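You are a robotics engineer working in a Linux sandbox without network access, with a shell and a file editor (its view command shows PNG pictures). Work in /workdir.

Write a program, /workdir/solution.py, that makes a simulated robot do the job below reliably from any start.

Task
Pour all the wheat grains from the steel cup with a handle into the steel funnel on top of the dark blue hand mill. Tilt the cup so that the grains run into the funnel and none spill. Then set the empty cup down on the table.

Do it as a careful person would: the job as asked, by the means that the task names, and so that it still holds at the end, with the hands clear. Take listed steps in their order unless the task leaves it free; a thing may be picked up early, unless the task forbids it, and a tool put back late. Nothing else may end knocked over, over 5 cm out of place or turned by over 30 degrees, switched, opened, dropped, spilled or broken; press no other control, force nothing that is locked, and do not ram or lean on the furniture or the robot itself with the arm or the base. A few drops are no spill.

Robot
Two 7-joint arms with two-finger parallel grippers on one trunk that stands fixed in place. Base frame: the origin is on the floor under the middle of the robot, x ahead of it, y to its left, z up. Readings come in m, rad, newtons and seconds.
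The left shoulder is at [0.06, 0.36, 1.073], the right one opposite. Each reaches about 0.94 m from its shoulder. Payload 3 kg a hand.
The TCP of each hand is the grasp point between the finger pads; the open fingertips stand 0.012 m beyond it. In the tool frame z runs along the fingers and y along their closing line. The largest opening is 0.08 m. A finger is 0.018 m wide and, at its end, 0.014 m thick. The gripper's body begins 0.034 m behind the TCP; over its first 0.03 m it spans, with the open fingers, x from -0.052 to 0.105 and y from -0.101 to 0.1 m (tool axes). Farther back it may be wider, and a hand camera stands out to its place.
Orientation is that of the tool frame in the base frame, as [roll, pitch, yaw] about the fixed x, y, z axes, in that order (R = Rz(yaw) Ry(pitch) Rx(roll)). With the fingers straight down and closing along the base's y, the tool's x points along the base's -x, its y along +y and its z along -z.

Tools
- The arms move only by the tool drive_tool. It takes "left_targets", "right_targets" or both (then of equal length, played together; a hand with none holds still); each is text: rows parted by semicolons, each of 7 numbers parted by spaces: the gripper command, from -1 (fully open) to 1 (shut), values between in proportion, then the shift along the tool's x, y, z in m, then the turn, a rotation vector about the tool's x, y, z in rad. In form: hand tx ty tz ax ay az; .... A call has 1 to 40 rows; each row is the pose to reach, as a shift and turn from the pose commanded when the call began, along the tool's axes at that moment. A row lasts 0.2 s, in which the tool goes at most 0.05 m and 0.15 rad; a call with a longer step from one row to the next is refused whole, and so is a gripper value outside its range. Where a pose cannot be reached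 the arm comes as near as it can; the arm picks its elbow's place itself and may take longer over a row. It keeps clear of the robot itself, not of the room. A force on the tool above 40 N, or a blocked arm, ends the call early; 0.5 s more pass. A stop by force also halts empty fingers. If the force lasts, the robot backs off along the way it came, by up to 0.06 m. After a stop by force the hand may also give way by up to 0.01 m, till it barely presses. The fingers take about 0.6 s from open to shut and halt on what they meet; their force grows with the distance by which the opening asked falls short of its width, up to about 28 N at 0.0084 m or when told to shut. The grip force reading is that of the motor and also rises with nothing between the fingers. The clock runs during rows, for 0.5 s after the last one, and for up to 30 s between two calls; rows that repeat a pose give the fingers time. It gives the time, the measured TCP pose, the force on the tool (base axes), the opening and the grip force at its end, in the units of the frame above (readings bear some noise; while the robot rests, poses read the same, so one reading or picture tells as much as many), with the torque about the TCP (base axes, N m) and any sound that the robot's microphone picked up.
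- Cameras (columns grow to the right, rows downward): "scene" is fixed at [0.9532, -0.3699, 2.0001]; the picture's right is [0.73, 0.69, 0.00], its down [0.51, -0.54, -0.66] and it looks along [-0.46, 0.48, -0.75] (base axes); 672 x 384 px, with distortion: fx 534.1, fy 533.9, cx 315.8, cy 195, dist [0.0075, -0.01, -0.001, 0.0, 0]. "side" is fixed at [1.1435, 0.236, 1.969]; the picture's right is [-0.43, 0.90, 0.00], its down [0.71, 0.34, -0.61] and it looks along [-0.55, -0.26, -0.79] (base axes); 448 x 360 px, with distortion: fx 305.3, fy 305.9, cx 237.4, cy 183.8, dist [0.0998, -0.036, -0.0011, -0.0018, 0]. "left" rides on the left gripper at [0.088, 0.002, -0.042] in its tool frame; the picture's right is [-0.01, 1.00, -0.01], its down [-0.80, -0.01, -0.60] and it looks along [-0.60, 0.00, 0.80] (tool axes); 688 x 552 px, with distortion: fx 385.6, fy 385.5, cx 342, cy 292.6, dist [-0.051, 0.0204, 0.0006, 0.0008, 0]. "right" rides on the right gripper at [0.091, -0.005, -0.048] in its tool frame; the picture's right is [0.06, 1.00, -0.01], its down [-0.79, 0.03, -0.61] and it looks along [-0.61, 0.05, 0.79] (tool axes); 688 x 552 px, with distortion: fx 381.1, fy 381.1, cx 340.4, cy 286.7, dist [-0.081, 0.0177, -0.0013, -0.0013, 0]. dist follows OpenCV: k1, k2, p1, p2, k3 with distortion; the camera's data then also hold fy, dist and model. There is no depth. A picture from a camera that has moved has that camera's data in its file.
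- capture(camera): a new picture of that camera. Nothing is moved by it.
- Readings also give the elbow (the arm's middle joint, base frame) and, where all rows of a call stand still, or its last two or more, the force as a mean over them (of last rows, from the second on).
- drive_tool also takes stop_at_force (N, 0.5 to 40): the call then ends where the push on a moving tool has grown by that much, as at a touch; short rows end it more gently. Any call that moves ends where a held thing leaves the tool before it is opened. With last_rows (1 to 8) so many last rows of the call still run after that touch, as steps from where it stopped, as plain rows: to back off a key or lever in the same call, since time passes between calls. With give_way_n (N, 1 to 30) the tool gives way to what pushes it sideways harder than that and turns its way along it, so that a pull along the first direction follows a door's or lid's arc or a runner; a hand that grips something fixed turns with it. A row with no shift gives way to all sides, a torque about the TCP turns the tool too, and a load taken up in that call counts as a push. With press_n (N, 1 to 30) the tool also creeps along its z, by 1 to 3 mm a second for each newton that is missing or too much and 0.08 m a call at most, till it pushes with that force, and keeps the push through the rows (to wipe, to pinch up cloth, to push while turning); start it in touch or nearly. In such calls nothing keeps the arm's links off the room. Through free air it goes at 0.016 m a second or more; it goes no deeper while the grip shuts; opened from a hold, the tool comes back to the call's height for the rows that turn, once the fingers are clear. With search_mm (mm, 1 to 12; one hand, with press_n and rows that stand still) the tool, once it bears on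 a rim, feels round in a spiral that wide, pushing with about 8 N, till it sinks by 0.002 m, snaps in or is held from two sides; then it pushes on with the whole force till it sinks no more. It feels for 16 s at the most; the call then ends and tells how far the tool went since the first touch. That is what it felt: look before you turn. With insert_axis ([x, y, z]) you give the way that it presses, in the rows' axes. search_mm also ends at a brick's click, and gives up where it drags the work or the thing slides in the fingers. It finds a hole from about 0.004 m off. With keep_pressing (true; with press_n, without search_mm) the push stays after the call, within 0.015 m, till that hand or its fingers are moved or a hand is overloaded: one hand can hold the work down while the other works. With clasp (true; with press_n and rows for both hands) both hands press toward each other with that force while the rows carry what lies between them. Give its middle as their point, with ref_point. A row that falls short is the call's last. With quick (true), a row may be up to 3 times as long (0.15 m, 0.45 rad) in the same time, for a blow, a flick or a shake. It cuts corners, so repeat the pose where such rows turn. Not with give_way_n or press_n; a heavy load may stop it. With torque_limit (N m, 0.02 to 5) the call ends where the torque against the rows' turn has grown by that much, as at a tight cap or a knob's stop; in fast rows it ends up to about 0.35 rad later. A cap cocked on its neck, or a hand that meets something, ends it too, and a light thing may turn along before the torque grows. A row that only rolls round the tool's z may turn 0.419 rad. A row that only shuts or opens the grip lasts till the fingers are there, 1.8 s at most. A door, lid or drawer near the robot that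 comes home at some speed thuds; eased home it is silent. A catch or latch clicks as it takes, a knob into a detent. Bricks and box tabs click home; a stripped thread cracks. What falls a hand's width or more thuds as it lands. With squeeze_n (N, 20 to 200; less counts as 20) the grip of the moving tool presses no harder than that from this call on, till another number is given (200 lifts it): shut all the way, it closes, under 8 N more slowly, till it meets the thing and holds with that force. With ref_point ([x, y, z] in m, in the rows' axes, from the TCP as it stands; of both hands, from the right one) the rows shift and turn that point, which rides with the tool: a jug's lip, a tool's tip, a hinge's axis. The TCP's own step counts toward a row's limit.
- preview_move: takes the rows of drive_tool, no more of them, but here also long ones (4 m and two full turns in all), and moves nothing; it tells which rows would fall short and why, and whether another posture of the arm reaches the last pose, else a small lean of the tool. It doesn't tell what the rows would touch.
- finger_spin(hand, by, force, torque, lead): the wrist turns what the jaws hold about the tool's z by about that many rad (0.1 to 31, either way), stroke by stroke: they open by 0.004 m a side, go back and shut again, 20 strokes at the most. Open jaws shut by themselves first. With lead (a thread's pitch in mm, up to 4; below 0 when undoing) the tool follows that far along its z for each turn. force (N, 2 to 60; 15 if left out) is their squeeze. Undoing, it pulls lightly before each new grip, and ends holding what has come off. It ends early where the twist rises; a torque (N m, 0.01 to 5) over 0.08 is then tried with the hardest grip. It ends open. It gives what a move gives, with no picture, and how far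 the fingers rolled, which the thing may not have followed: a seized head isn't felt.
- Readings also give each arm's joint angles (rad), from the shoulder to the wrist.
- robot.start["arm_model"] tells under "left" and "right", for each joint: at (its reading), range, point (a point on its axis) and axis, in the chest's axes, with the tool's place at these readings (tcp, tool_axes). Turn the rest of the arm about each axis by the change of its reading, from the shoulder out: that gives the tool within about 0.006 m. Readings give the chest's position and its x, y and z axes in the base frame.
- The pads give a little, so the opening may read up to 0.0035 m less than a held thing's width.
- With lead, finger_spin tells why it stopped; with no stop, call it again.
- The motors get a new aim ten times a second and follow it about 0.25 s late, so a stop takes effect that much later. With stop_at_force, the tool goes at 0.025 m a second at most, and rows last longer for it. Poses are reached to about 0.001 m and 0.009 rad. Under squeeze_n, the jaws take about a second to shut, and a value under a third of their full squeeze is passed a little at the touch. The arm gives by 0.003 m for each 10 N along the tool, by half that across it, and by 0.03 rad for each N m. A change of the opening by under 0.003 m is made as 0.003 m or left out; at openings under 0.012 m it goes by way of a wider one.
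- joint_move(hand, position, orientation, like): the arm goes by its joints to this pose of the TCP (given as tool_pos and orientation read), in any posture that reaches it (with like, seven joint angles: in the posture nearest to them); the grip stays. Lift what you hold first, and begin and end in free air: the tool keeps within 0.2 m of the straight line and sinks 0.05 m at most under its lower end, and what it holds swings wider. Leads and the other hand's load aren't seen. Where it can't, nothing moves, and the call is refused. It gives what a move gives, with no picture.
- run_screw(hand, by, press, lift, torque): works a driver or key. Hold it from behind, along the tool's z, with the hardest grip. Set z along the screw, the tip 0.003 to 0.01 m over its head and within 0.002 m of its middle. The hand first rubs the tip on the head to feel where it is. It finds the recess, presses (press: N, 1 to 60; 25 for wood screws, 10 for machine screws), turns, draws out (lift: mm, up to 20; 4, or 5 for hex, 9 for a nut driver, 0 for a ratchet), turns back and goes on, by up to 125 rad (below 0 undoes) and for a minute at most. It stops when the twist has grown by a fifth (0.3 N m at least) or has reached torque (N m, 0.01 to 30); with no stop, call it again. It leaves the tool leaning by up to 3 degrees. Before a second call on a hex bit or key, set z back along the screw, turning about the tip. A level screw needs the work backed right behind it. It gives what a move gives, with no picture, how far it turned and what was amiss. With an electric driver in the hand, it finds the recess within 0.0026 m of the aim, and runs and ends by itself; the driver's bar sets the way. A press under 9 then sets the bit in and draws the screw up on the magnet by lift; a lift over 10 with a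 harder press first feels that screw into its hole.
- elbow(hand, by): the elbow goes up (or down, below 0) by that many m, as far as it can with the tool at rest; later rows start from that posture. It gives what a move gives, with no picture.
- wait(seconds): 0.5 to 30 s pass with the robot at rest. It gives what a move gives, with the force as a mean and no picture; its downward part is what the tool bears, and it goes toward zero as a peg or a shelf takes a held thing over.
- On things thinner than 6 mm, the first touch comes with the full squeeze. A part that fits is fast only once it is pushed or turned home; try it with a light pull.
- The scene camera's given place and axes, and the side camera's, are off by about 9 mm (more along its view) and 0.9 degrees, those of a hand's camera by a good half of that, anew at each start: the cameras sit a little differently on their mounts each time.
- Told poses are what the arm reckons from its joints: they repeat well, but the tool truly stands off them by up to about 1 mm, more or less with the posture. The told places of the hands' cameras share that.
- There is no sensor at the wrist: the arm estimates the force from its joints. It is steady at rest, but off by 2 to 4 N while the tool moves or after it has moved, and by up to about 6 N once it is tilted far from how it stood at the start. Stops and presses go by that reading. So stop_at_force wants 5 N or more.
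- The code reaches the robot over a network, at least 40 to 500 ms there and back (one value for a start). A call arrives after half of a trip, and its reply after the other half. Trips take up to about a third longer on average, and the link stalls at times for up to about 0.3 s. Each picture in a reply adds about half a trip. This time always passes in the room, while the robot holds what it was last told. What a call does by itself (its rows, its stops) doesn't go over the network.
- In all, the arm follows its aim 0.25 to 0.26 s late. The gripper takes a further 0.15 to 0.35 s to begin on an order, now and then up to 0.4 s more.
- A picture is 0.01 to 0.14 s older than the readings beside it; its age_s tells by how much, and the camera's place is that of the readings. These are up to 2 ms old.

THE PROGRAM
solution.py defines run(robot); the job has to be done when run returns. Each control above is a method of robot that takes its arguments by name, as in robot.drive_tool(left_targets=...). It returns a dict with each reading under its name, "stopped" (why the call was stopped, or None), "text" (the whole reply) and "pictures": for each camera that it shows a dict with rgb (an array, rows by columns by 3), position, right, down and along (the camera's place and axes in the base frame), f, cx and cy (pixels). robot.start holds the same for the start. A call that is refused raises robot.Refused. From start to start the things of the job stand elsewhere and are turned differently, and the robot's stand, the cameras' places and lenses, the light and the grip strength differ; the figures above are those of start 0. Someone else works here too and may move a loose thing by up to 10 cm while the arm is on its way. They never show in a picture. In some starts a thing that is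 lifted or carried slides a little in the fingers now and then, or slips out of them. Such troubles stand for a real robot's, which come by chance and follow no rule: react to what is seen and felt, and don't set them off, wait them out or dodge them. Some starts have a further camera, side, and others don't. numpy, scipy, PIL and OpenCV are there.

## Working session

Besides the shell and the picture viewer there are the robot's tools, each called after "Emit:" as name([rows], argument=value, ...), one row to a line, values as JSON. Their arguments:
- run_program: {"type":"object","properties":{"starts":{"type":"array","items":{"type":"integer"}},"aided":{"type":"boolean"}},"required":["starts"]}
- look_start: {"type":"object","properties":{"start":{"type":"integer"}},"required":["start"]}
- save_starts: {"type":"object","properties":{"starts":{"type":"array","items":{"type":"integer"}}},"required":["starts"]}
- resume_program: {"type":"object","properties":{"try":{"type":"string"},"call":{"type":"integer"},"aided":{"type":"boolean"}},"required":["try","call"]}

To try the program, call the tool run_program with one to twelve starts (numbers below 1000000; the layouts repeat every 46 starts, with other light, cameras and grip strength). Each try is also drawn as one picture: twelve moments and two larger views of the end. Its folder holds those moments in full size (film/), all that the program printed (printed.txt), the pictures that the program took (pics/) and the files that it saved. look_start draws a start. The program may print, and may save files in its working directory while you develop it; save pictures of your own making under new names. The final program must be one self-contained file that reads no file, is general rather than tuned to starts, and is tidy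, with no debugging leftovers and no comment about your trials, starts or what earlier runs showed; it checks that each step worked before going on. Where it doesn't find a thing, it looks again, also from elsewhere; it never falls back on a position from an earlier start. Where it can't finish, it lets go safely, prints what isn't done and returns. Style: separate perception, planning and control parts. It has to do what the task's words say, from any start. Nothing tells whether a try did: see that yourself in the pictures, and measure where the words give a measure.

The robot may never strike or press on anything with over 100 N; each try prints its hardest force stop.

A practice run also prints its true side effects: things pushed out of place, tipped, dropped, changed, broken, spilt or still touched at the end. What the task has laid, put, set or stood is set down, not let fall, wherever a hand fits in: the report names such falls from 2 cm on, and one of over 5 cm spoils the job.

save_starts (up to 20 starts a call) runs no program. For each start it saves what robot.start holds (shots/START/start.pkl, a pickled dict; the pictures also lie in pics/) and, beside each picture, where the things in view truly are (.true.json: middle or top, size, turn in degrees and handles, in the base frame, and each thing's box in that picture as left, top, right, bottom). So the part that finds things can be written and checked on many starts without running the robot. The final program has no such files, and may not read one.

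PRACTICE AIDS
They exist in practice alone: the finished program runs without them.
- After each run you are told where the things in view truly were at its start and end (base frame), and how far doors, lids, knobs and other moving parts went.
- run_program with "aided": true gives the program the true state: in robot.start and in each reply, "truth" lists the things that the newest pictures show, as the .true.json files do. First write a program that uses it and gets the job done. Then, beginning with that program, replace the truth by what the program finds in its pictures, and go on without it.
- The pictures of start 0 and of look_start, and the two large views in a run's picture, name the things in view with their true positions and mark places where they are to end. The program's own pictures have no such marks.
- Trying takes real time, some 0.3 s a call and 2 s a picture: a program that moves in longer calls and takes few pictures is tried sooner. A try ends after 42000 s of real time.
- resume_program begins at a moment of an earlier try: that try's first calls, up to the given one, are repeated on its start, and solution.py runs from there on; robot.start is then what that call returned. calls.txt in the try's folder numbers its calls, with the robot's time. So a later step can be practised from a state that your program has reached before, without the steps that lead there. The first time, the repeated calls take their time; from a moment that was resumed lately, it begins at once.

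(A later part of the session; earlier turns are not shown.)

View /workdir/viz/ov_right_0.png

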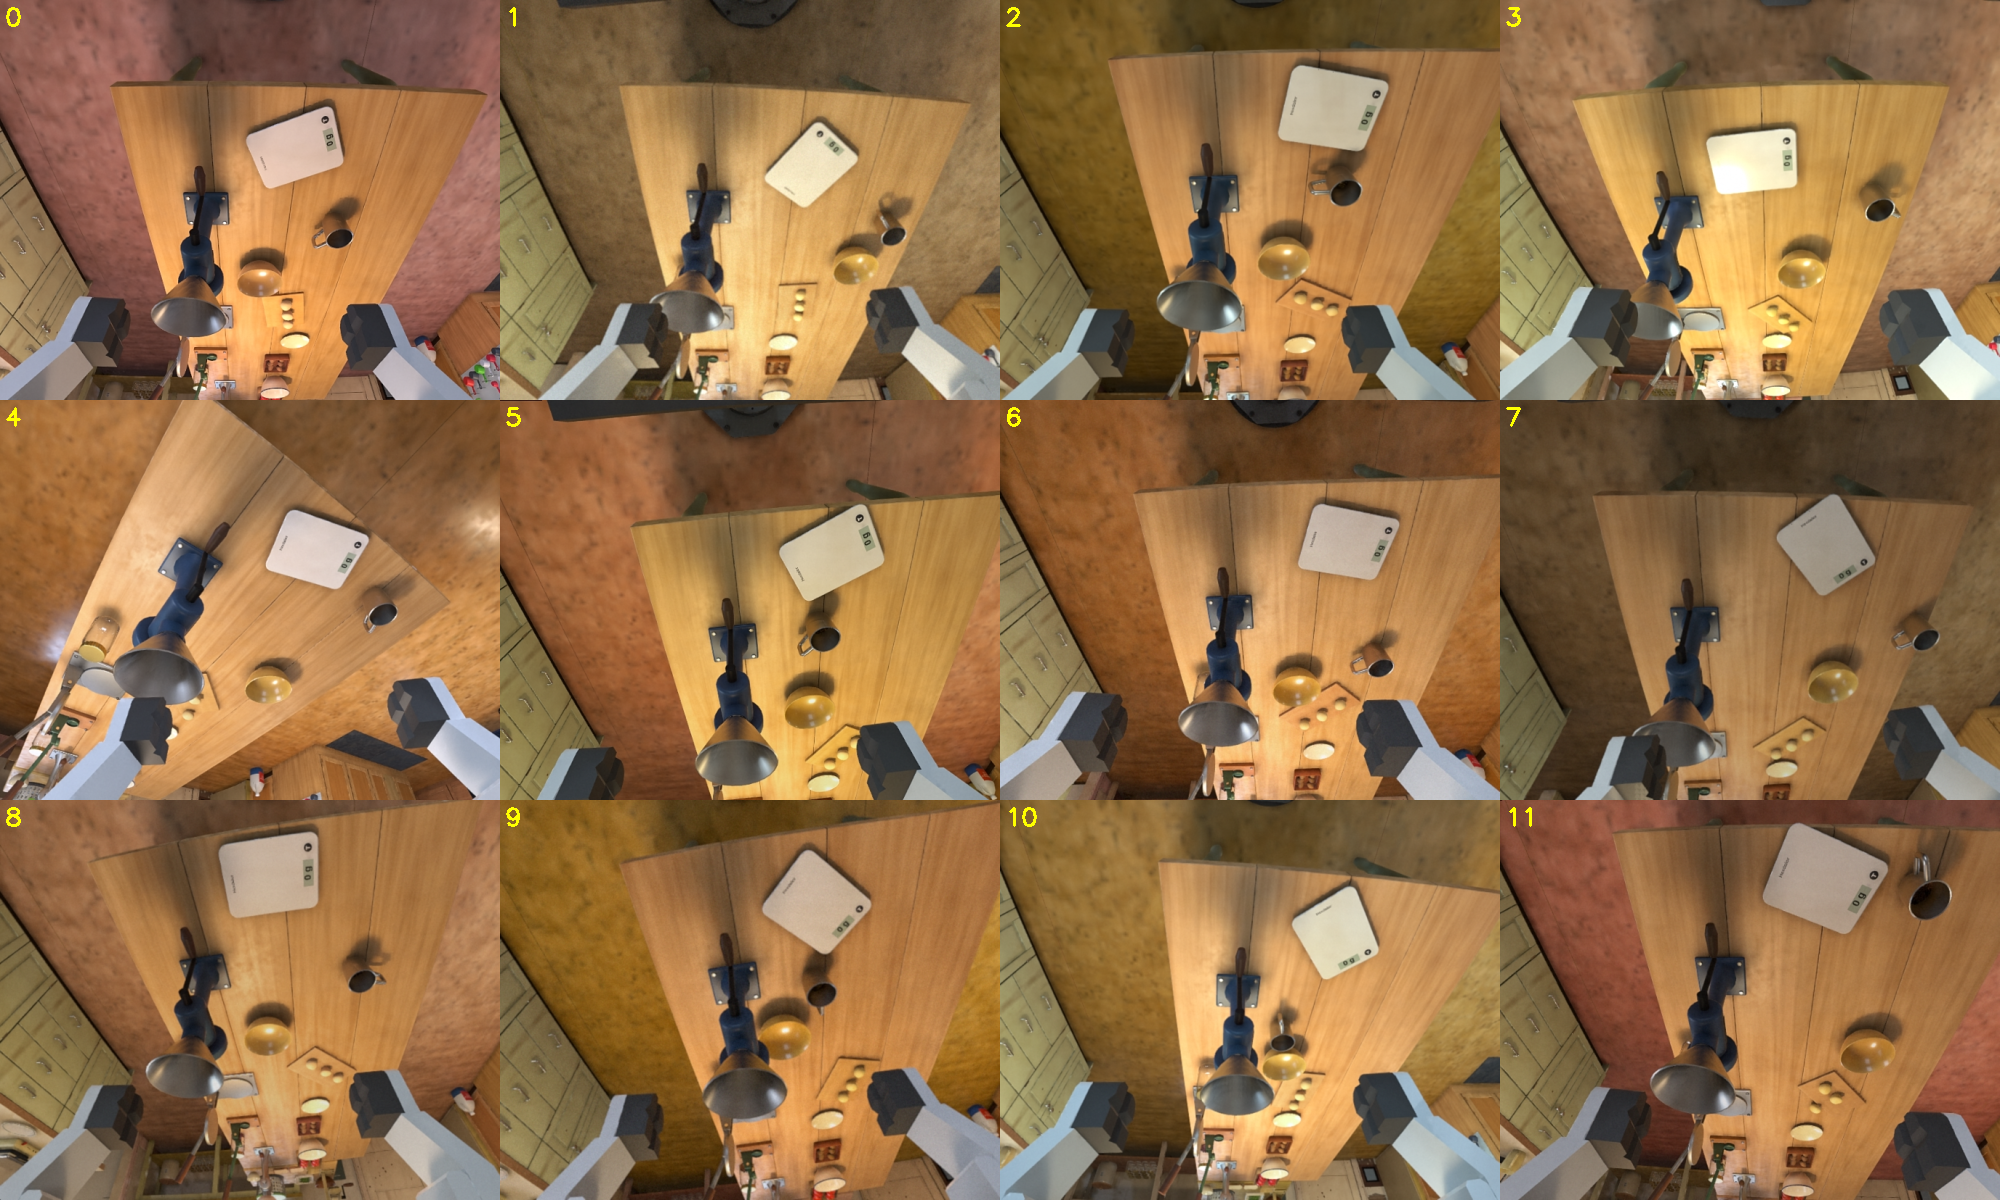

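View /workdir/viz/ov_side_0.png

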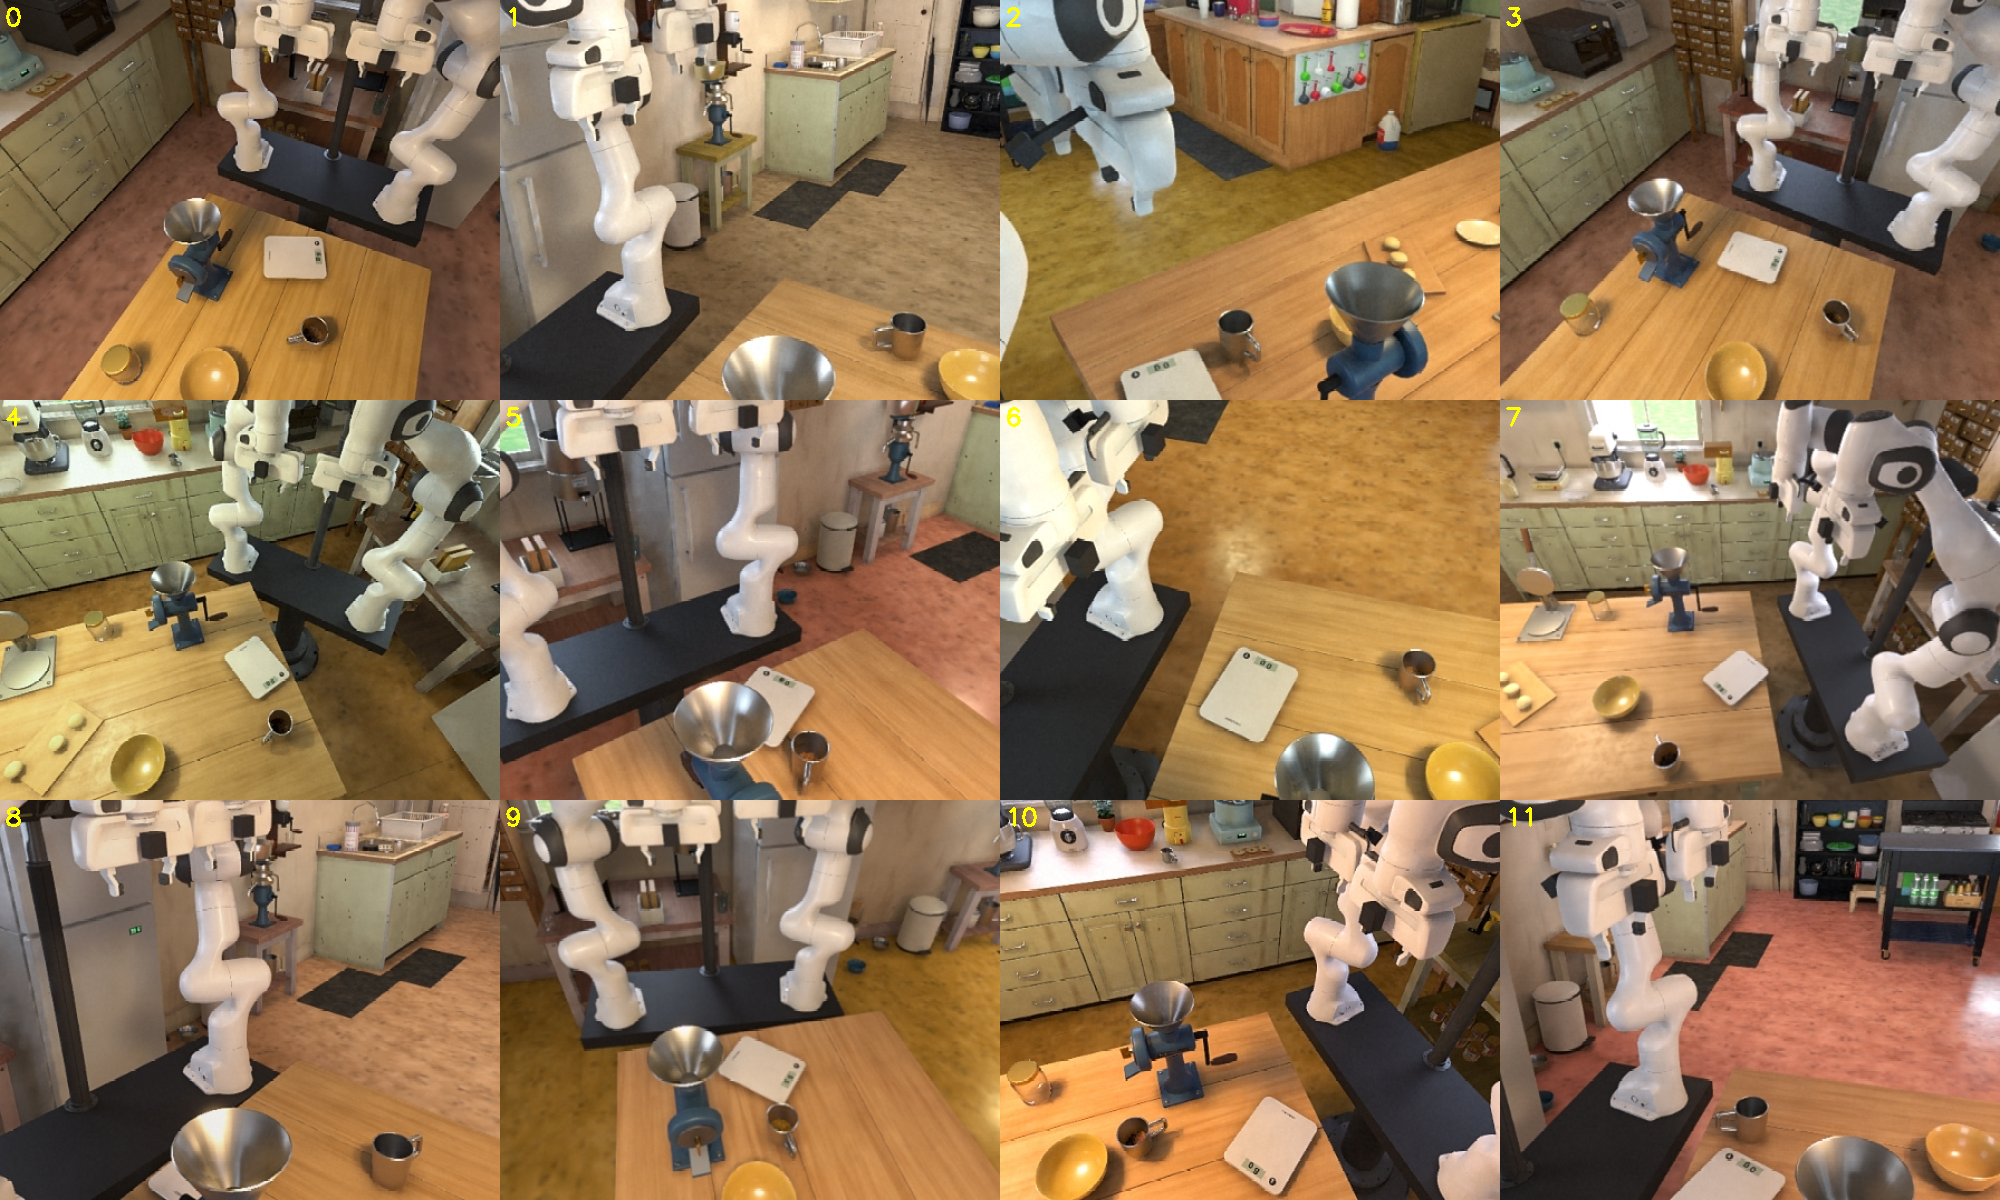

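View /workdir/viz/ov_left_12.png

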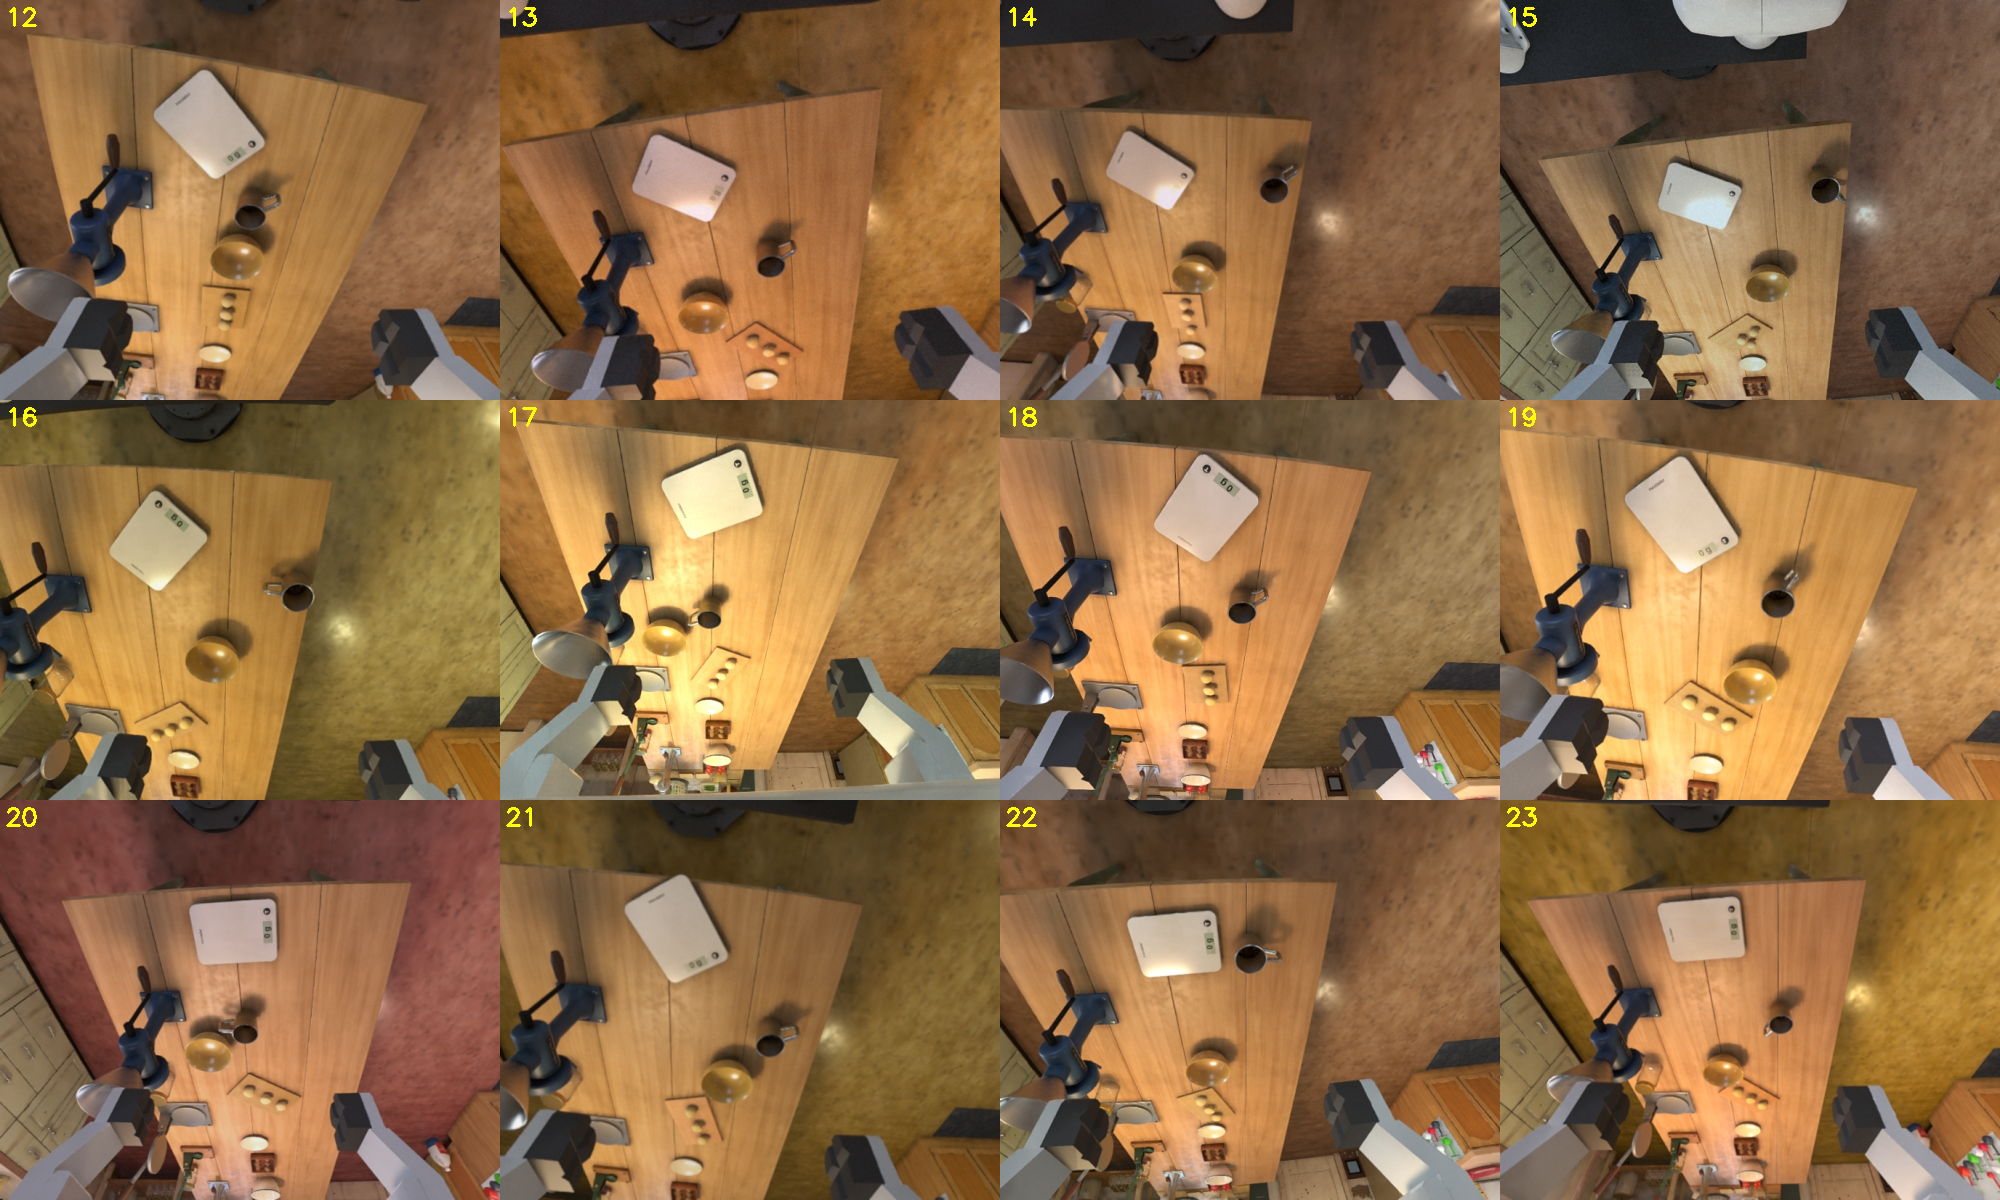

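```bash
cd /workdir; cat > dev/base.py <<'E'
import numpy as np, cv2, pickle, os, time
from scipy.spatial.transform import Rotation as Rot
def pose_of(r,h): return np.array(r[h+'_tool_pos']), Rot.from_euler('xyz',r[h+'_orientation']).as_matrix()
def cam_in_tool(r,h):
    p,R=pose_of(r,h); c=r['pictures'][h]
    return R.T@(c['position']-p), R.T@np.array([c['right'],c['down'],c['along']]).T
def look_pose(mount,eye,target,right):
    a=np.array(target,float)-eye; a/=np.linalg.norm(a)
    r=np.array(right,float); r-=a*(r@a); r/=np.linalg.norm(r)
    C=np.array([r,np.cross(a,r),a]).T
    R=C@mount[1].T
    U,_,V=np.linalg.svd(R); R=U@V
    return np.array(eye)-R@mount[0],R
def rows_to(p0,R0,p1,R1,g,step=0.045,turn=0.14):
    d=R0.T@(p1-p0); w=Rot.from_matrix(R0.T@R1).as_rotvec()
    n=int(max(1,np.ceil(np.linalg.norm(d)/step),np.ceil(np.linalg.norm(w)/turn)))
    return '; '.join(' '.join('%.5f'%v for v in [g,*(d*k/n),*(w*k/n)]) for k in range(1,n+1))
E
cat dev/base.py > solution.py; cat >> solution.py <<'E'
def run(robot):
    s=robot.start
    print(os.getcwd(), dir(robot))
    print(s['truth'])
    T={t['name']:t for t in (s['truth']['things'] if isinstance(s['truth'],dict) else s['truth'])}
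    cup=T['cup of wheat']; hop=T["grain mill's hopper"]
    m=cam_in_tool(s,'left')
    c=np.array(cup['centre']); h=np.array(hop['centre'])
    r=s
    views=[(c+[-0.1,0,0.35],c,[0,1,0]),(c+[-0.02,0,0.2],c,[0,1,0]),(c+[-0.13,0,0.14],c,[0,1,0]),(c+[-0.18,0,0.10],c+[0,0,-0.05],[0,1,0]),
      (c+[-0.1,-0.1,0.16],c,[-1,1,0]),(c+[-0.1,0.1,0.16],c,[1,1,0]),(c+[-0.1,0,0.55],c,[0,1,0]),(h+[-0.15,0.15,0.3],h,[1,1,0]),(h+[-0.03,0.03,0.3],h,[1,1,0])]
    log=[]
    for e,t,ri in views:
        p,R=look_pose(m,e,t,ri)
        p0,R0=pose_of(r,'left')
        rows=rows_to(p0,R0,p,R,-1)
        pv=robot.preview_move(left_targets=rows)
        print('PREVIEW',{k:v for k,v in pv.items() if k!='pictures'})
        r=robot.drive_tool(left_targets=rows)
        print('DRIVE',r['text'],list(r.keys()),list(r['pictures']))
        k=robot.capture(camera='left')
        print('CAP',k['text'],list(k.keys()))
        log.append((r,k))
    pickle.dump(log,open('log.pkl','wb'))
E
```

```text
(no output)
```

Emit:
run_program(starts=[2], aided=true)

```text
start 2: the program ran to its end; ended at 17 s after 27 calls; force stops 0; side effects: none; picture: runs/003_start2/film.png
truly, at the start (base frame, m): cup of wheat middle [0.619, 0.157, 0.897], turned -86.0 degrees; grain mill's hopper middle [0.67, -0.148, 1.172], turned 1.0 degrees
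truly, at the end (base frame, m): cup of wheat middle [0.619, 0.157, 0.897], turned -86.0 degrees; grain mill's hopper middle [0.67, -0.148, 1.172], turned 1.0 degrees; grain mill crank middle [0.584, -0.15, 1.022], turned to 0.0 degrees (shut 0.0, open 360.0); burr screw middle [0.783, -0.145, 1.064], turned to 0.0 degrees (shut 0.0, open 90.0)
truly, parts that move: grain mill crank turns from 0 (shut) to 360 (open) degrees: 0 at the start, 0 to 0 on the way, 0 at the end; kitchen scale tare button slides from 0 (shut) to 2 (open) mm: -0 at the start, -0 to -0 on the way, -0 at the end; burr screw turns from 0 (shut) to 90 (open) degrees: 0 at the start, 0 to 0 on the way, 0 at the end; grain mill crank grip turns from 0 (shut) to 360 (open) degrees: 0 at the start, 0 to 0 on the way, 0 at the end
rt by 0.041 m and 0.087 rad; no clear posture reaches the last pose from here)', 'left hand would fall short': 'row 1, 2, 3, 4, 5, 6, 7, 8 (row 1: the arm is stretched; short by 0.041 m and 0.087 rad; no clear posture reaches the last pose from here)', 'truth': [{'name': 'cup of wheat', 'centre': [0.619, 0.157, 0.897], 'size': [0.127, 0.076, 0.085], 'yaw': -86.0, 'tilt': 0, 'foot_top_z': [0.854, 0.94]}, {'name': "grain mill's hopper", 'centre': [0.67, -0.148, 1.172], 'size': [0.15, 0.143, 0.092], 'yaw': 1.0, 'tilt': 0, 'foot_top_z': [1.126, 1.218]}, {'name': 'grain mill crank', 'centre': [0.584, -0.15, 1.022], 'handles': [[0.53, -0.151, 0.924]], 'moves': 'turns', 'axis': [-1.0, -0.02, 0.0], 'pivot': [0.61, -0.149, 1.064], 'now': 0.0, 'shut_open': [0.0, 360.0]}, {'name': 'burr screw', 'centre': [0.783, -0.145, 1.064], 'handles': [[0.786, -0.145, 1.064]], 'moves': 'turns', 'axis': [-1.0, -0.02, 0.0], 'pivot': [0.73, -0.146, 1.064], 'now': 0.0, 'shut_open': [0.0, 90.0]}]}
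DRIVE time_s: 16.6
left_tool_pos: [0.5816, 0.1601, 1.3069]
left_orientation: [-3.128, -0.393, 2.944]
left_contact_force: [0.8, 0.3, 1.3]
left_ft_torque: [-0.2, -0.01, 0.11]
left_finger_gap: 0.0801
left_finger_force: 0.1
left_joint angles: [0.33, 0.649, 0.002, 0.424, 0.101, 2.454, 0.202]
left_elbow: [0.303, 0.2771, 1.2752]
left hand out of reach, approached as far as the arm can: row 1 (row 1: the arm is stretched; short by 0.041 m and 0.087 rad)
right_tool_pos: [0.3284, -0.0701, 1.4662]
right_orientation: [-3.141, 0.0, 3.14]
right_contact_force: [-1.0, 0.1, 0.7]
right_ft_torque: [0.02, -0.36, -0.04]
right_finger_gap: 0.0801
right_finger_force: 0.1
right_joint angles: [0.766, -0.175, 0.045, 1.183, 0.009, 2.133, 0.819]
right_elbow: [0.0762, -0.3389, 1.3991]
left joints allow a turn about the tool's z of: [4.014, -1.92]
chest position: [0.0001, -0.0003, 1.073]
chest axes: [[1.0, 0.0, -0.0001], [0.0, 1.0, 0.0001], [0.0001, -0.0001, 1.0]] ['stopped', 'text', 'time_s', 'left_tool_pos', 'left_orientation', 'left_contact_force', 'left_ft_torque', 'left_finger_gap', 'left_finger_force', 'left_joint angles', 'left_elbow', 'left hand out of reach, approached as far as the arm can', 'right_tool_pos', 'right_orientation', 'right_contact_force', 'right_ft_torque', 'right_finger_gap', 'right_finger_force', 'right_joint angles', 'right_elbow', "left joints allow a turn about the tool's z of", 'chest position', 'chest axes', 'truth', 'pictures'] []
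CAP taken ['stopped', 'text', 'taken', 'truth', 'pictures']
```

```bash
cd /workdir; ls -R runs/003_start2 | head -70; cat runs/003_start2/calls.txt | cut -c1-200; grep -v "^right_\|^chest" runs/003_start2/printed.txt | cut -c1-600 | head -120; ls
```

```text
runs/003_start2:
calls.txt
film
film.png
log.pkl
pics
printed.txt
solution.py

runs/003_start2/film:
00_0s.png
01_0s.png
02_6s.png
03_6s.png
04_6s.png
05_6s.png
06_12s.png
07_12s.png
08_12s.png
09_12s.png
10_17s.png
11_17s.png

runs/003_start2/pics:
000_left.json
000_left.png
000_right.json
000_right.png
000_scene.json
000_scene.png
000_side.json
000_side.png
003_left.json
003_left.png
006_left.json
006_left.png
010_left.json
010_left.png
013_left.json
013_left.png
016_left.json
016_left.png
020_left.json
020_left.png
023_left.json
023_left.png
026_left.json
026_left.png
029_left.json
029_left.png
1 0.1 s preview_move
2 2.6 s drive_tool
3 2.7 s capture
4 2.8 s preview_move
5 4.3 s drive_tool
6 4.3 s capture
7 4.4 s preview_move
8 6.0 s drive_tool
9 6.0 s capture
10 6.1 s preview_move
11 7.1 s drive_tool
12 7.2 s capture
13 7.3 s preview_move
14 9.0 s drive_tool
15 9.1 s capture
16 9.2 s preview_move
17 12.2 s drive_tool
18 12.2 s capture
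19 12.3 s preview_move
20 14.7 s drive_tool
21 14.8 s capture
22 14.9 s preview_move
23 15.7 s drive_tool
24 15.7 s capture
25 15.8 s preview_move
26 16.6 s drive_tool
27 16.7 s capture
/workdir/runs/003_start2 ['Refused', '__class__', '__copy__', '__deepcopy__', '__delattr__', '__dict__', '__dir__', '__doc__', '__eq__', '__firstlineno__', '__format__', '__ge__', '__getattr__', '__getattribute__', '__getstate__', '__gt__', '__hash__', '__init__', '__init_subclass__', '__le__', '__lt__', '__module__', '__ne__', '__new__', '__reduce__', '__reduce_ex__', '__repr__', '__setattr__', '__sizeof__', '__static_attributes__', '__str__', '__subclasshook__', '__weakref__', '_answer', '_n', 'start']
[{'name': 'cup of wheat', 'centre': [0.619, 0.157, 0.897], 'size': [0.127, 0.076, 0.085], 'yaw': -86.0, 'tilt': 0, 'foot_top_z': [0.854, 0.94]}, {'name': "grain mill's hopper", 'centre': [0.67, -0.148, 1.172], 'size': [0.15, 0.143, 0.092], 'yaw': 1.0, 'tilt': 0, 'foot_top_z': [1.126, 1.218]}]
PREVIEW {'stopped': None, 'text': 'every row is in reach', 'every row is in reach': '', 'truth': [{'name': 'cup of wheat', 'centre': [0.619, 0.157, 0.897], 'size': [0.127, 0.076, 0.085], 'yaw': -86.0, 'tilt': 0, 'foot_top_z': [0.854, 0.94]}, {'name': "grain mill's hopper", 'centre': [0.67, -0.148, 1.172], 'size': [0.15, 0.143, 0.092], 'yaw': 1.0, 'tilt': 0, 'foot_top_z': [1.126, 1.218]}]}
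DRIVE time_s: 2.6
left_tool_pos: [0.5881, 0.16, 1.1679]
left_orientation: [3.116, -0.39, 3.098]
left_contact_force: [-1.9, -1.0, 1.9]
left_ft_torque: [0.1, -0.02, -0.15]
left_finger_gap: 0.0801
left_finger_force: 0.0
left_joint angles: [0.428, 0.291, -0.12, 1.393, 0.112, 1.843, 0.265]
left_elbow: [0.218, 0.2988, 1.3521]
left joints allow a turn about the tool's z of: [4.014, -1.92]
CAP taken ['stopped', 'text', 'taken', 'truth', 'pictures']
PREVIEW {'stopped': None, 'text': 'every row is in reach', 'every row is in reach': '', 'truth': [{'name': 'cup of wheat', 'centre': [0.619, 0.157, 0.897], 'size': [0.127, 0.076, 0.085], 'yaw': -86.0, 'tilt': 0, 'foot_top_z': [0.854, 0.94]}, {'name': "grain mill's hopper", 'centre': [0.67, -0.148, 1.172], 'size': [0.15, 0.143, 0.092], 'yaw': 1.0, 'tilt': 0, 'foot_top_z': [1.126, 1.218]}, {'name': 'kitchen scale', 'centre': [0.438, 0.133, 0.863], 'size': [0.17, 0.22, 0.018], 'yaw': 171.0, 'tilt': 0, 'foot_top_z': [0.854, 0.872]}, {'name': 'grain mill crank', 'centre': [0.584, -0.15, 1.022], 'ha
DRIVE time_s: 4.3
left_tool_pos: [0.6535, 0.1582, 1.0052]
left_orientation: [3.138, -0.56, 3.08]
left_contact_force: [-0.1, -0.7, 1.3]
left_ft_torque: [0.0, -0.03, -0.01]
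left_finger_gap: 0.0801
left_finger_force: 0.1
left_joint angles: [0.351, 0.705, -0.099, 1.166, 0.169, 1.826, 0.19]
left_elbow: [0.3141, 0.2762, 1.2601]
left joints allow a turn about the tool's z of: [4.189, -2.094]
CAP taken ['stopped', 'text', 'taken', 'truth', 'pictures']
PREVIEW {'stopped': None, 'text': 'every row is in reach', 'every row is in reach': '', 'truth': [{'name': 'cup of wheat', 'centre': [0.619, 0.157, 0.897], 'size': [0.127, 0.076, 0.085], 'yaw': -86.0, 'tilt': 0, 'foot_top_z': [0.854, 0.94]}, {'name': "grain mill's hopper", 'centre': [0.67, -0.148, 1.172], 'size': [0.15, 0.143, 0.092], 'yaw': 1.0, 'tilt': 0, 'foot_top_z': [1.126, 1.218]}, {'name': 'kitchen scale', 'centre': [0.438, 0.133, 0.863], 'size': [0.17, 0.22, 0.018], 'yaw': 171.0, 'tilt': 0, 'foot_top_z': [0.854, 0.872]}, {'name': 'yellow bowl', 'centre': [0.878, 0.049, 0.89], 'size': [
DRIVE time_s: 6.0
left_tool_pos: [0.5871, 0.1604, 0.9969]
left_orientation: [3.091, 0.077, 3.089]
left_contact_force: [1.5, -0.4, 0.8]
left_ft_torque: [-0.05, 0.13, -0.01]
left_finger_gap: 0.0801
left_finger_force: 0.1
left_joint angles: [0.555, 0.106, -0.18, 2.155, -0.073, 0.827, 0.375]
left_elbow: [0.165, 0.3121, 1.3789]
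left joints allow a turn about the tool's z of: [4.014, -1.745]
CAP taken ['stopped', 'text', 'taken', 'truth', 'pictures']
PREVIEW {'stopped': None, 'text': 'every row is in reach', 'every row is in reach': '', 'truth': [{'name': 'cup of wheat', 'centre': [0.619, 0.157, 0.897], 'size': [0.127, 0.076, 0.085], 'yaw': -86.0, 'tilt': 0, 'foot_top_z': [0.854, 0.94]}, {'name': "grain mill's hopper", 'centre': [0.67, -0.148, 1.172], 'size': [0.15, 0.143, 0.092], 'yaw': 1.0, 'tilt': 0, 'foot_top_z': [1.126, 1.218]}, {'name': 'kitchen scale', 'centre': [0.438, 0.133, 0.863], 'size': [0.17, 0.22, 0.018], 'yaw': 171.0, 'tilt': 0, 'foot_top_z': [0.854, 0.872]}, {'name': 'kitchen scale tare button', 'centre': [0.398, 0.227, 0.
DRIVE time_s: 7.1
left_tool_pos: [0.5407, 0.1578, 0.9704]
left_orientation: [3.093, 0.21, 3.101]
left_contact_force: [0.7, 0.0, 1.1]
left_ft_torque: [-0.05, 0.19, -0.11]
left_finger_gap: 0.0801
left_finger_force: 0.0
left_joint angles: [0.579, -0.003, -0.166, 2.412, -0.229, 0.567, 0.562]
left_elbow: [0.1351, 0.3271, 1.3889]
left joints allow a turn about the tool's z of: [4.189, -1.396]
CAP taken ['stopped', 'text', 'taken', 'truth', 'pictures']
PREVIEW {'stopped': None, 'text': 'every row is in reach', 'every row is in reach': '', 'truth': [{'name': 'cup of wheat', 'centre': [0.619, 0.157, 0.897], 'size': [0.127, 0.076, 0.085], 'yaw': -86.0, 'tilt': 0, 'foot_top_z': [0.854, 0.94]}, {'name': "grain mill's hopper", 'centre': [0.67, -0.148, 1.172], 'size': [0.15, 0.143, 0.092], 'yaw': 1.0, 'tilt': 0, 'foot_top_z': [1.126, 1.218]}, {'name': 'kitchen scale', 'centre': [0.438, 0.133, 0.863], 'size': [0.17, 0.22, 0.018], 'yaw': 171.0, 'tilt': 0, 'foot_top_z': [0.854, 0.872]}, {'name': 'kitchen scale tare button', 'centre': [0.398, 0.227, 0.
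DRIVE time_s: 9.0
left_tool_pos: [0.5866, 0.1273, 1.0146]
left_orientation: [3.093, 0.058, -2.398]
left_contact_force: [-0.2, -1.5, 0.4]
left_ft_torque: [-0.07, 0.08, -0.1]
left_finger_gap: 0.0801
left_finger_force: 0.1
left_joint angles: [0.588, 0.152, -0.159, 2.023, -0.058, 0.991, 1.208]
left_elbow: [0.1741, 0.3001, 1.373]
left joints allow a turn about the tool's z of: [4.887, -0.873]
CAP taken ['stopped', 'text', 'taken', 'truth', 'pictures']
PREVIEW {'stopped': None, 'text': 'every row is in reach', 'every row is in reach': '', 'truth': [{'name': 'cup of wheat', 'centre': [0.619, 0.157, 0.897], 'size': [0.127, 0.076, 0.085], 'yaw': -86.0, 'tilt': 0, 'foot_top_z': [0.854, 0.94]}, {'name': "grain mill's hopper", 'centre': [0.67, -0.148, 1.172], 'size': [0.15, 0.143, 0.092], 'yaw': 1.0, 'tilt': 0, 'foot_top_z': [1.126, 1.218]}, {'name': 'kitchen scale', 'centre': [0.438, 0.133, 0.863], 'size': [0.17, 0.22, 0.018], 'yaw': 171.0, 'tilt': 0, 'foot_top_z': [0.854, 0.872]}, {'name': 'kitchen scale tare button', 'centre': [0.398, 0.227, 0.
DRIVE time_s: 12.2
left_tool_pos: [0.5895, 0.19, 1.0147]
left_orientation: [3.096, 0.059, 2.3]
left_contact_force: [-1.2, -1.8, 1.5]
left_ft_torque: [0.11, -0.1, 0.04]
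left_finger_gap: 0.0801
left_finger_force: 0.1
left_joint angles: [0.429, 0.052, -0.117, 2.176, -0.003, 0.84, -0.527]
left_elbow: [0.1539, 0.328, 1.3839]
left joints allow a turn about the tool's z of: [2.967, -2.618]
CAP taken ['stopped', 'text', 'taken', 'truth', 'pictures']
PREVIEW {'stopped': None, 'text': 'left hand would fall short: row 7, 8 (row 7: the arm is stretched; short by 0.011 m and 0.035 rad; no clear posture reaches the last pose from here)', 'left hand would fall short': 'row 7, 8 (row 7: the arm is stretched; short by 0.011 m and 0.035 rad; no clear posture reaches the last pose from here)', 'truth': [{'name': 'cup of wheat', 'centre': [0.619, 0.157, 0.897], 'size': [0.127, 0.076, 0.085], 'yaw': -86.0, 'tilt': 0, 'foot_top_z': [0.854, 0.94]}, {'name': "grain mill's hopper", 'centre': [0.67, -0.148, 1.172], 'size': [0.15, 0.143, 0.092], 'yaw': 1.0,
DRIVE time_s: 14.7
left_tool_pos: [0.5818, 0.1646, 1.3059]
left_orientation: [-3.129, -0.401, 2.955]
left_contact_force: [-1.5, -1.1, 0.9]
left_ft_torque: [-0.07, -0.19, -0.05]
left_finger_gap: 0.0801
left_finger_force: 0.1
left_joint angles: [0.356, 0.609, -0.089, 0.503, 0.148, 2.426, 0.18]
left_elbow: [0.2949, 0.28, 1.2849]
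left hand out of reach, approached as far as the arm can: row 7 (row 7: the arm is stretched; short by 0.011 m and 0.035 rad)
left joints allow a turn about the tool's z of: [4.014, -1.92]
CAP taken ['stopped', 'text', 'taken', 'truth', 'pictures']
PREVIEW {'stopped': None, 'text': 'left hand would fall short: row 1, 2, 3, 4, 5, 6 (row 1: the arm is stretched; short by 0.039 m and 0.105 rad; no clear posture reaches the last pose from here)', 'left hand would fall short': 'row 1, 2, 3, 4, 5, 6 (row 1: the arm is stretched; short by 0.039 m and 0.105 rad; no clear posture reaches the last pose from here)', 'truth': [{'name': 'cup of wheat', 'centre': [0.619, 0.157, 0.897], 'size': [0.127, 0.076, 0.085], 'yaw': -86.0, 'tilt': 0, 'foot_top_z': [0.854, 0.94]}, {'name': "grain mill's hopper", 'centre': [0.67, -0.148, 1.172], 'size': [0.15, 0.
DRIVE time_s: 15.7
left_tool_pos: [0.5812, 0.1622, 1.3066]
left_orientation: [-3.128, -0.395, 2.946]
left_contact_force: [0.3, -0.5, 2.2]
left_ft_torque: [0.08, -0.01, -0.09]
left_finger_gap: 0.0801
left_finger_force: 0.1
left_joint angles: [0.326, 0.585, 0.002, 0.541, 0.094, 2.403, 0.192]
left_elbow: [0.2901, 0.282, 1.2911]
left hand out of reach, approached as far as the arm can: row 1 (row 1: the arm is stretched; short by 0.039 m and 0.105 rad)
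left joints allow a turn about the tool's z of: [4.014, -1.92]
CAP taken ['stopped', 'text', 'taken', 'truth', 'pictures']
PREVIEW {'stopped': None, 'text': 'left hand would fall short: row 1, 2, 3, 4, 5, 6, 7, 8 (row 1: the arm is stretched; short by 0.041 m and 0.087 rad; no clear posture reaches the last pose from here)', 'left hand would fall short': 'row 1, 2, 3, 4, 5, 6, 7, 8 (row 1: the arm is stretched; short by 0.041 m and 0.087 rad; no clear posture reaches the last pose from here)', 'truth': [{'name': 'cup of wheat', 'centre': [0.619, 0.157, 0.897], 'size': [0.127, 0.076, 0.085], 'yaw': -86.0, 'tilt': 0, 'foot_top_z': [0.854, 0.94]}, {'name': "grain mill's hopper", 'centre': [0.67, -0.148, 1.172], 'size
DRIVE time_s: 16.6
left_tool_pos: [0.5816, 0.1601, 1.3069]
left_orientation: [-3.128, -0.393, 2.944]
left_contact_force: [0.8, 0.3, 1.3]
left_ft_torque: [-0.2, -0.01, 0.11]
left_finger_gap: 0.0801
left_finger_force: 0.1
left_joint angles: [0.33, 0.649, 0.002, 0.424, 0.101, 2.454, 0.202]
left_elbow: [0.303, 0.2771, 1.2752]
left hand out of reach, approached as far as the arm can: row 1 (row 1: the arm is stretched; short by 0.041 m and 0.087 rad)
left joints allow a turn about the tool's z of: [4.014, -1.92]
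CAP taken ['stopped', 'text', 'taken', 'truth', 'pictures']
dev
pics
runs
shots
solution.py
start0
viz
```

View /workdir/runs/003_start2/film.png

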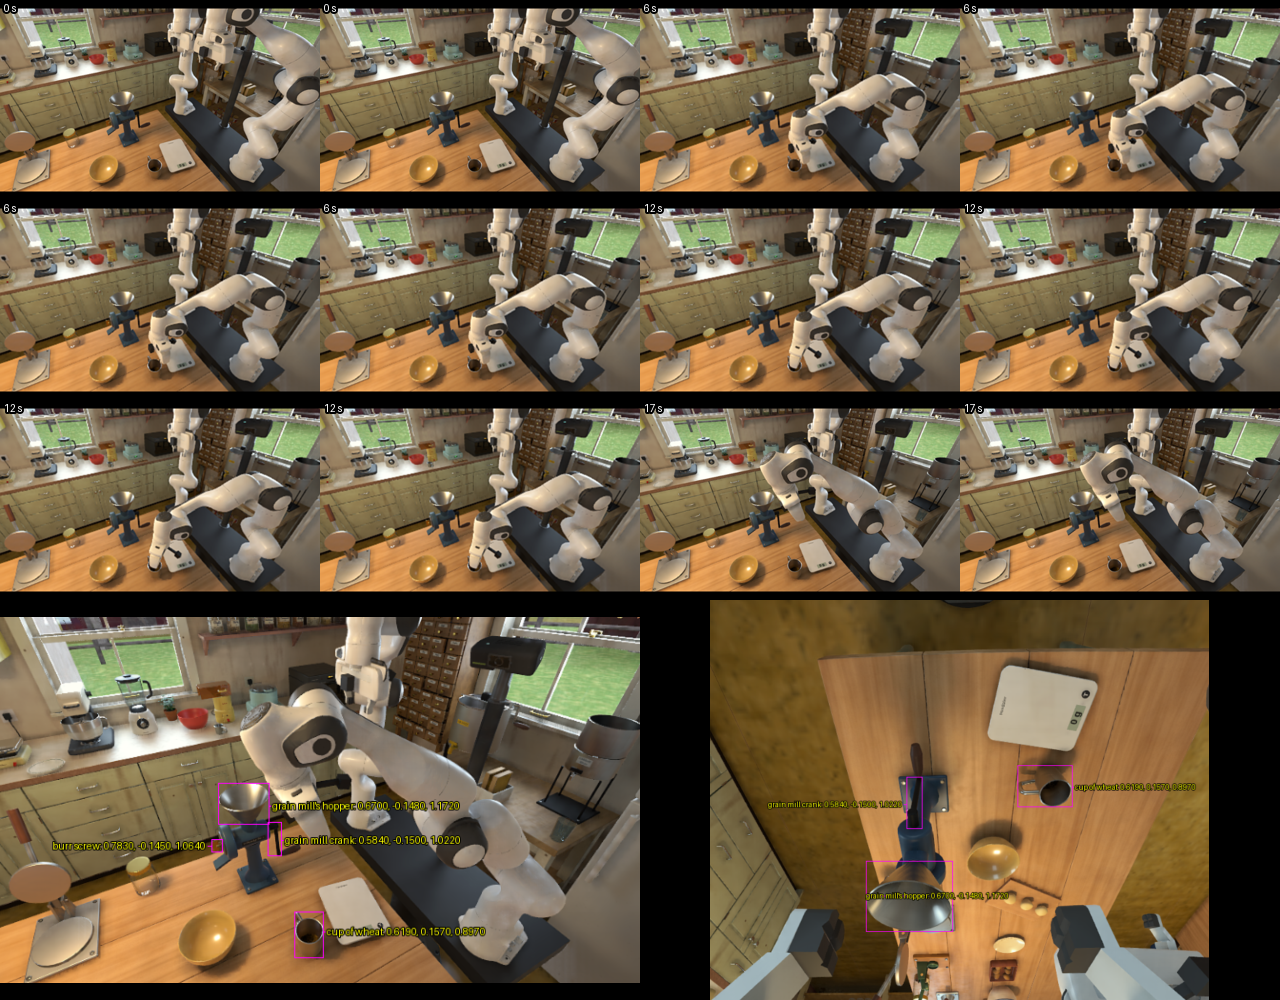

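```bash
cd /workdir; cat > dev/mont.py <<'E'
import sys, cv2, numpy as np
def mont(ims,out,cols=3,w=660):
    ims=[cv2.resize(i,(w,int(w*i.shape[0]/i.shape[1])),interpolation=cv2.INTER_AREA if w<i.shape[1] else cv2.INTER_CUBIC) for i in ims]
    H=max(i.shape[0] for i in ims)
    ims=[np.pad(i,((0,H-i.shape[0]),(0,0),(0,0))) for i in ims]
    while len(ims)%cols: ims.append(np.zeros_like(ims[0]))
    cv2.imwrite(out,np.vstack([np.hstack(ims[j:j+cols]) for j in range(0,len(ims),cols)]))
if __name__=='__main__':
    out,cols,w=sys.argv[1],int(sys.argv[2]),int(sys.argv[3])
    ims=[]
    for f in sys.argv[4:]:
        im=cv2.imread(f); cv2.putText(im,f[-32:],(5,18),0,0.55,(0,255,255),1); ims.append(im)
    mont(ims,out,cols,w)
E
python3 dev/mont.py viz/m.png 3 660 runs/003_start2/pics/0{03,06,10,13,16,20}_left.png; python3 -c "
import pickle
L=pickle.load(open('runs/003_start2/log.pkl','rb'))
d={}
for r,k in L:
    for t in k['truth']: d[t['name']]=t
for t in d.values(): print(t)
"
```

```text
{'name': 'cup of wheat', 'centre': [0.619, 0.157, 0.897], 'size': [0.127, 0.076, 0.085], 'yaw': -86.0, 'tilt': 0, 'foot_top_z': [0.854, 0.94]}
{'name': "grain mill's hopper", 'centre': [0.67, -0.148, 1.172], 'size': [0.15, 0.143, 0.092], 'yaw': 1.0, 'tilt': 0, 'foot_top_z': [1.126, 1.218]}
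{'name': 'kitchen scale', 'centre': [0.438, 0.133, 0.863], 'size': [0.17, 0.22, 0.018], 'yaw': 171.0, 'tilt': 0, 'foot_top_z': [0.854, 0.872]}
{'name': 'grain mill crank', 'centre': [0.584, -0.15, 1.022], 'handles': [[0.53, -0.151, 0.924]], 'moves': 'turns', 'axis': [-1.0, -0.02, 0.0], 'pivot': [0.61, -0.149, 1.064], 'now': 0.0, 'shut_open': [0.0, 360.0]}
{'name': 'kitchen scale tare button', 'centre': [0.398, 0.227, 0.873], 'handles': [[0.398, 0.227, 0.875]], 'moves': 'slides', 'axis': [0.0, 0.0, -1.0], 'now': -0.0, 'shut_open': [0.0, 0.002]}
{'name': 'burr screw', 'centre': [0.783, -0.145, 1.064], 'handles': [[0.786, -0.145, 1.064]], 'moves': 'turns', 'axis': [-1.0, -0.02, 0.0], 'pivot': [0.73, -0.146, 1.064], 'now': 0.0, 'shut_open': [0.0, 90.0]}
{'name': 'grain mill crank grip', 'centre': [0.531, -0.151, 0.924], 'moves': 'turns', 'axis': [-1.0, -0.02, 0.0], 'pivot': [0.58, -0.15, 0.924], 'now': 0.0, 'shut_open': [0.0, 360.0]}
{'name': 'yellow bowl', 'centre': [0.878, 0.049, 0.89], 'size': [0.16, 0.152, 0.071], 'yaw': -50.0, 'tilt': 0, 'foot_top_z': [0.854, 0.925]}
```

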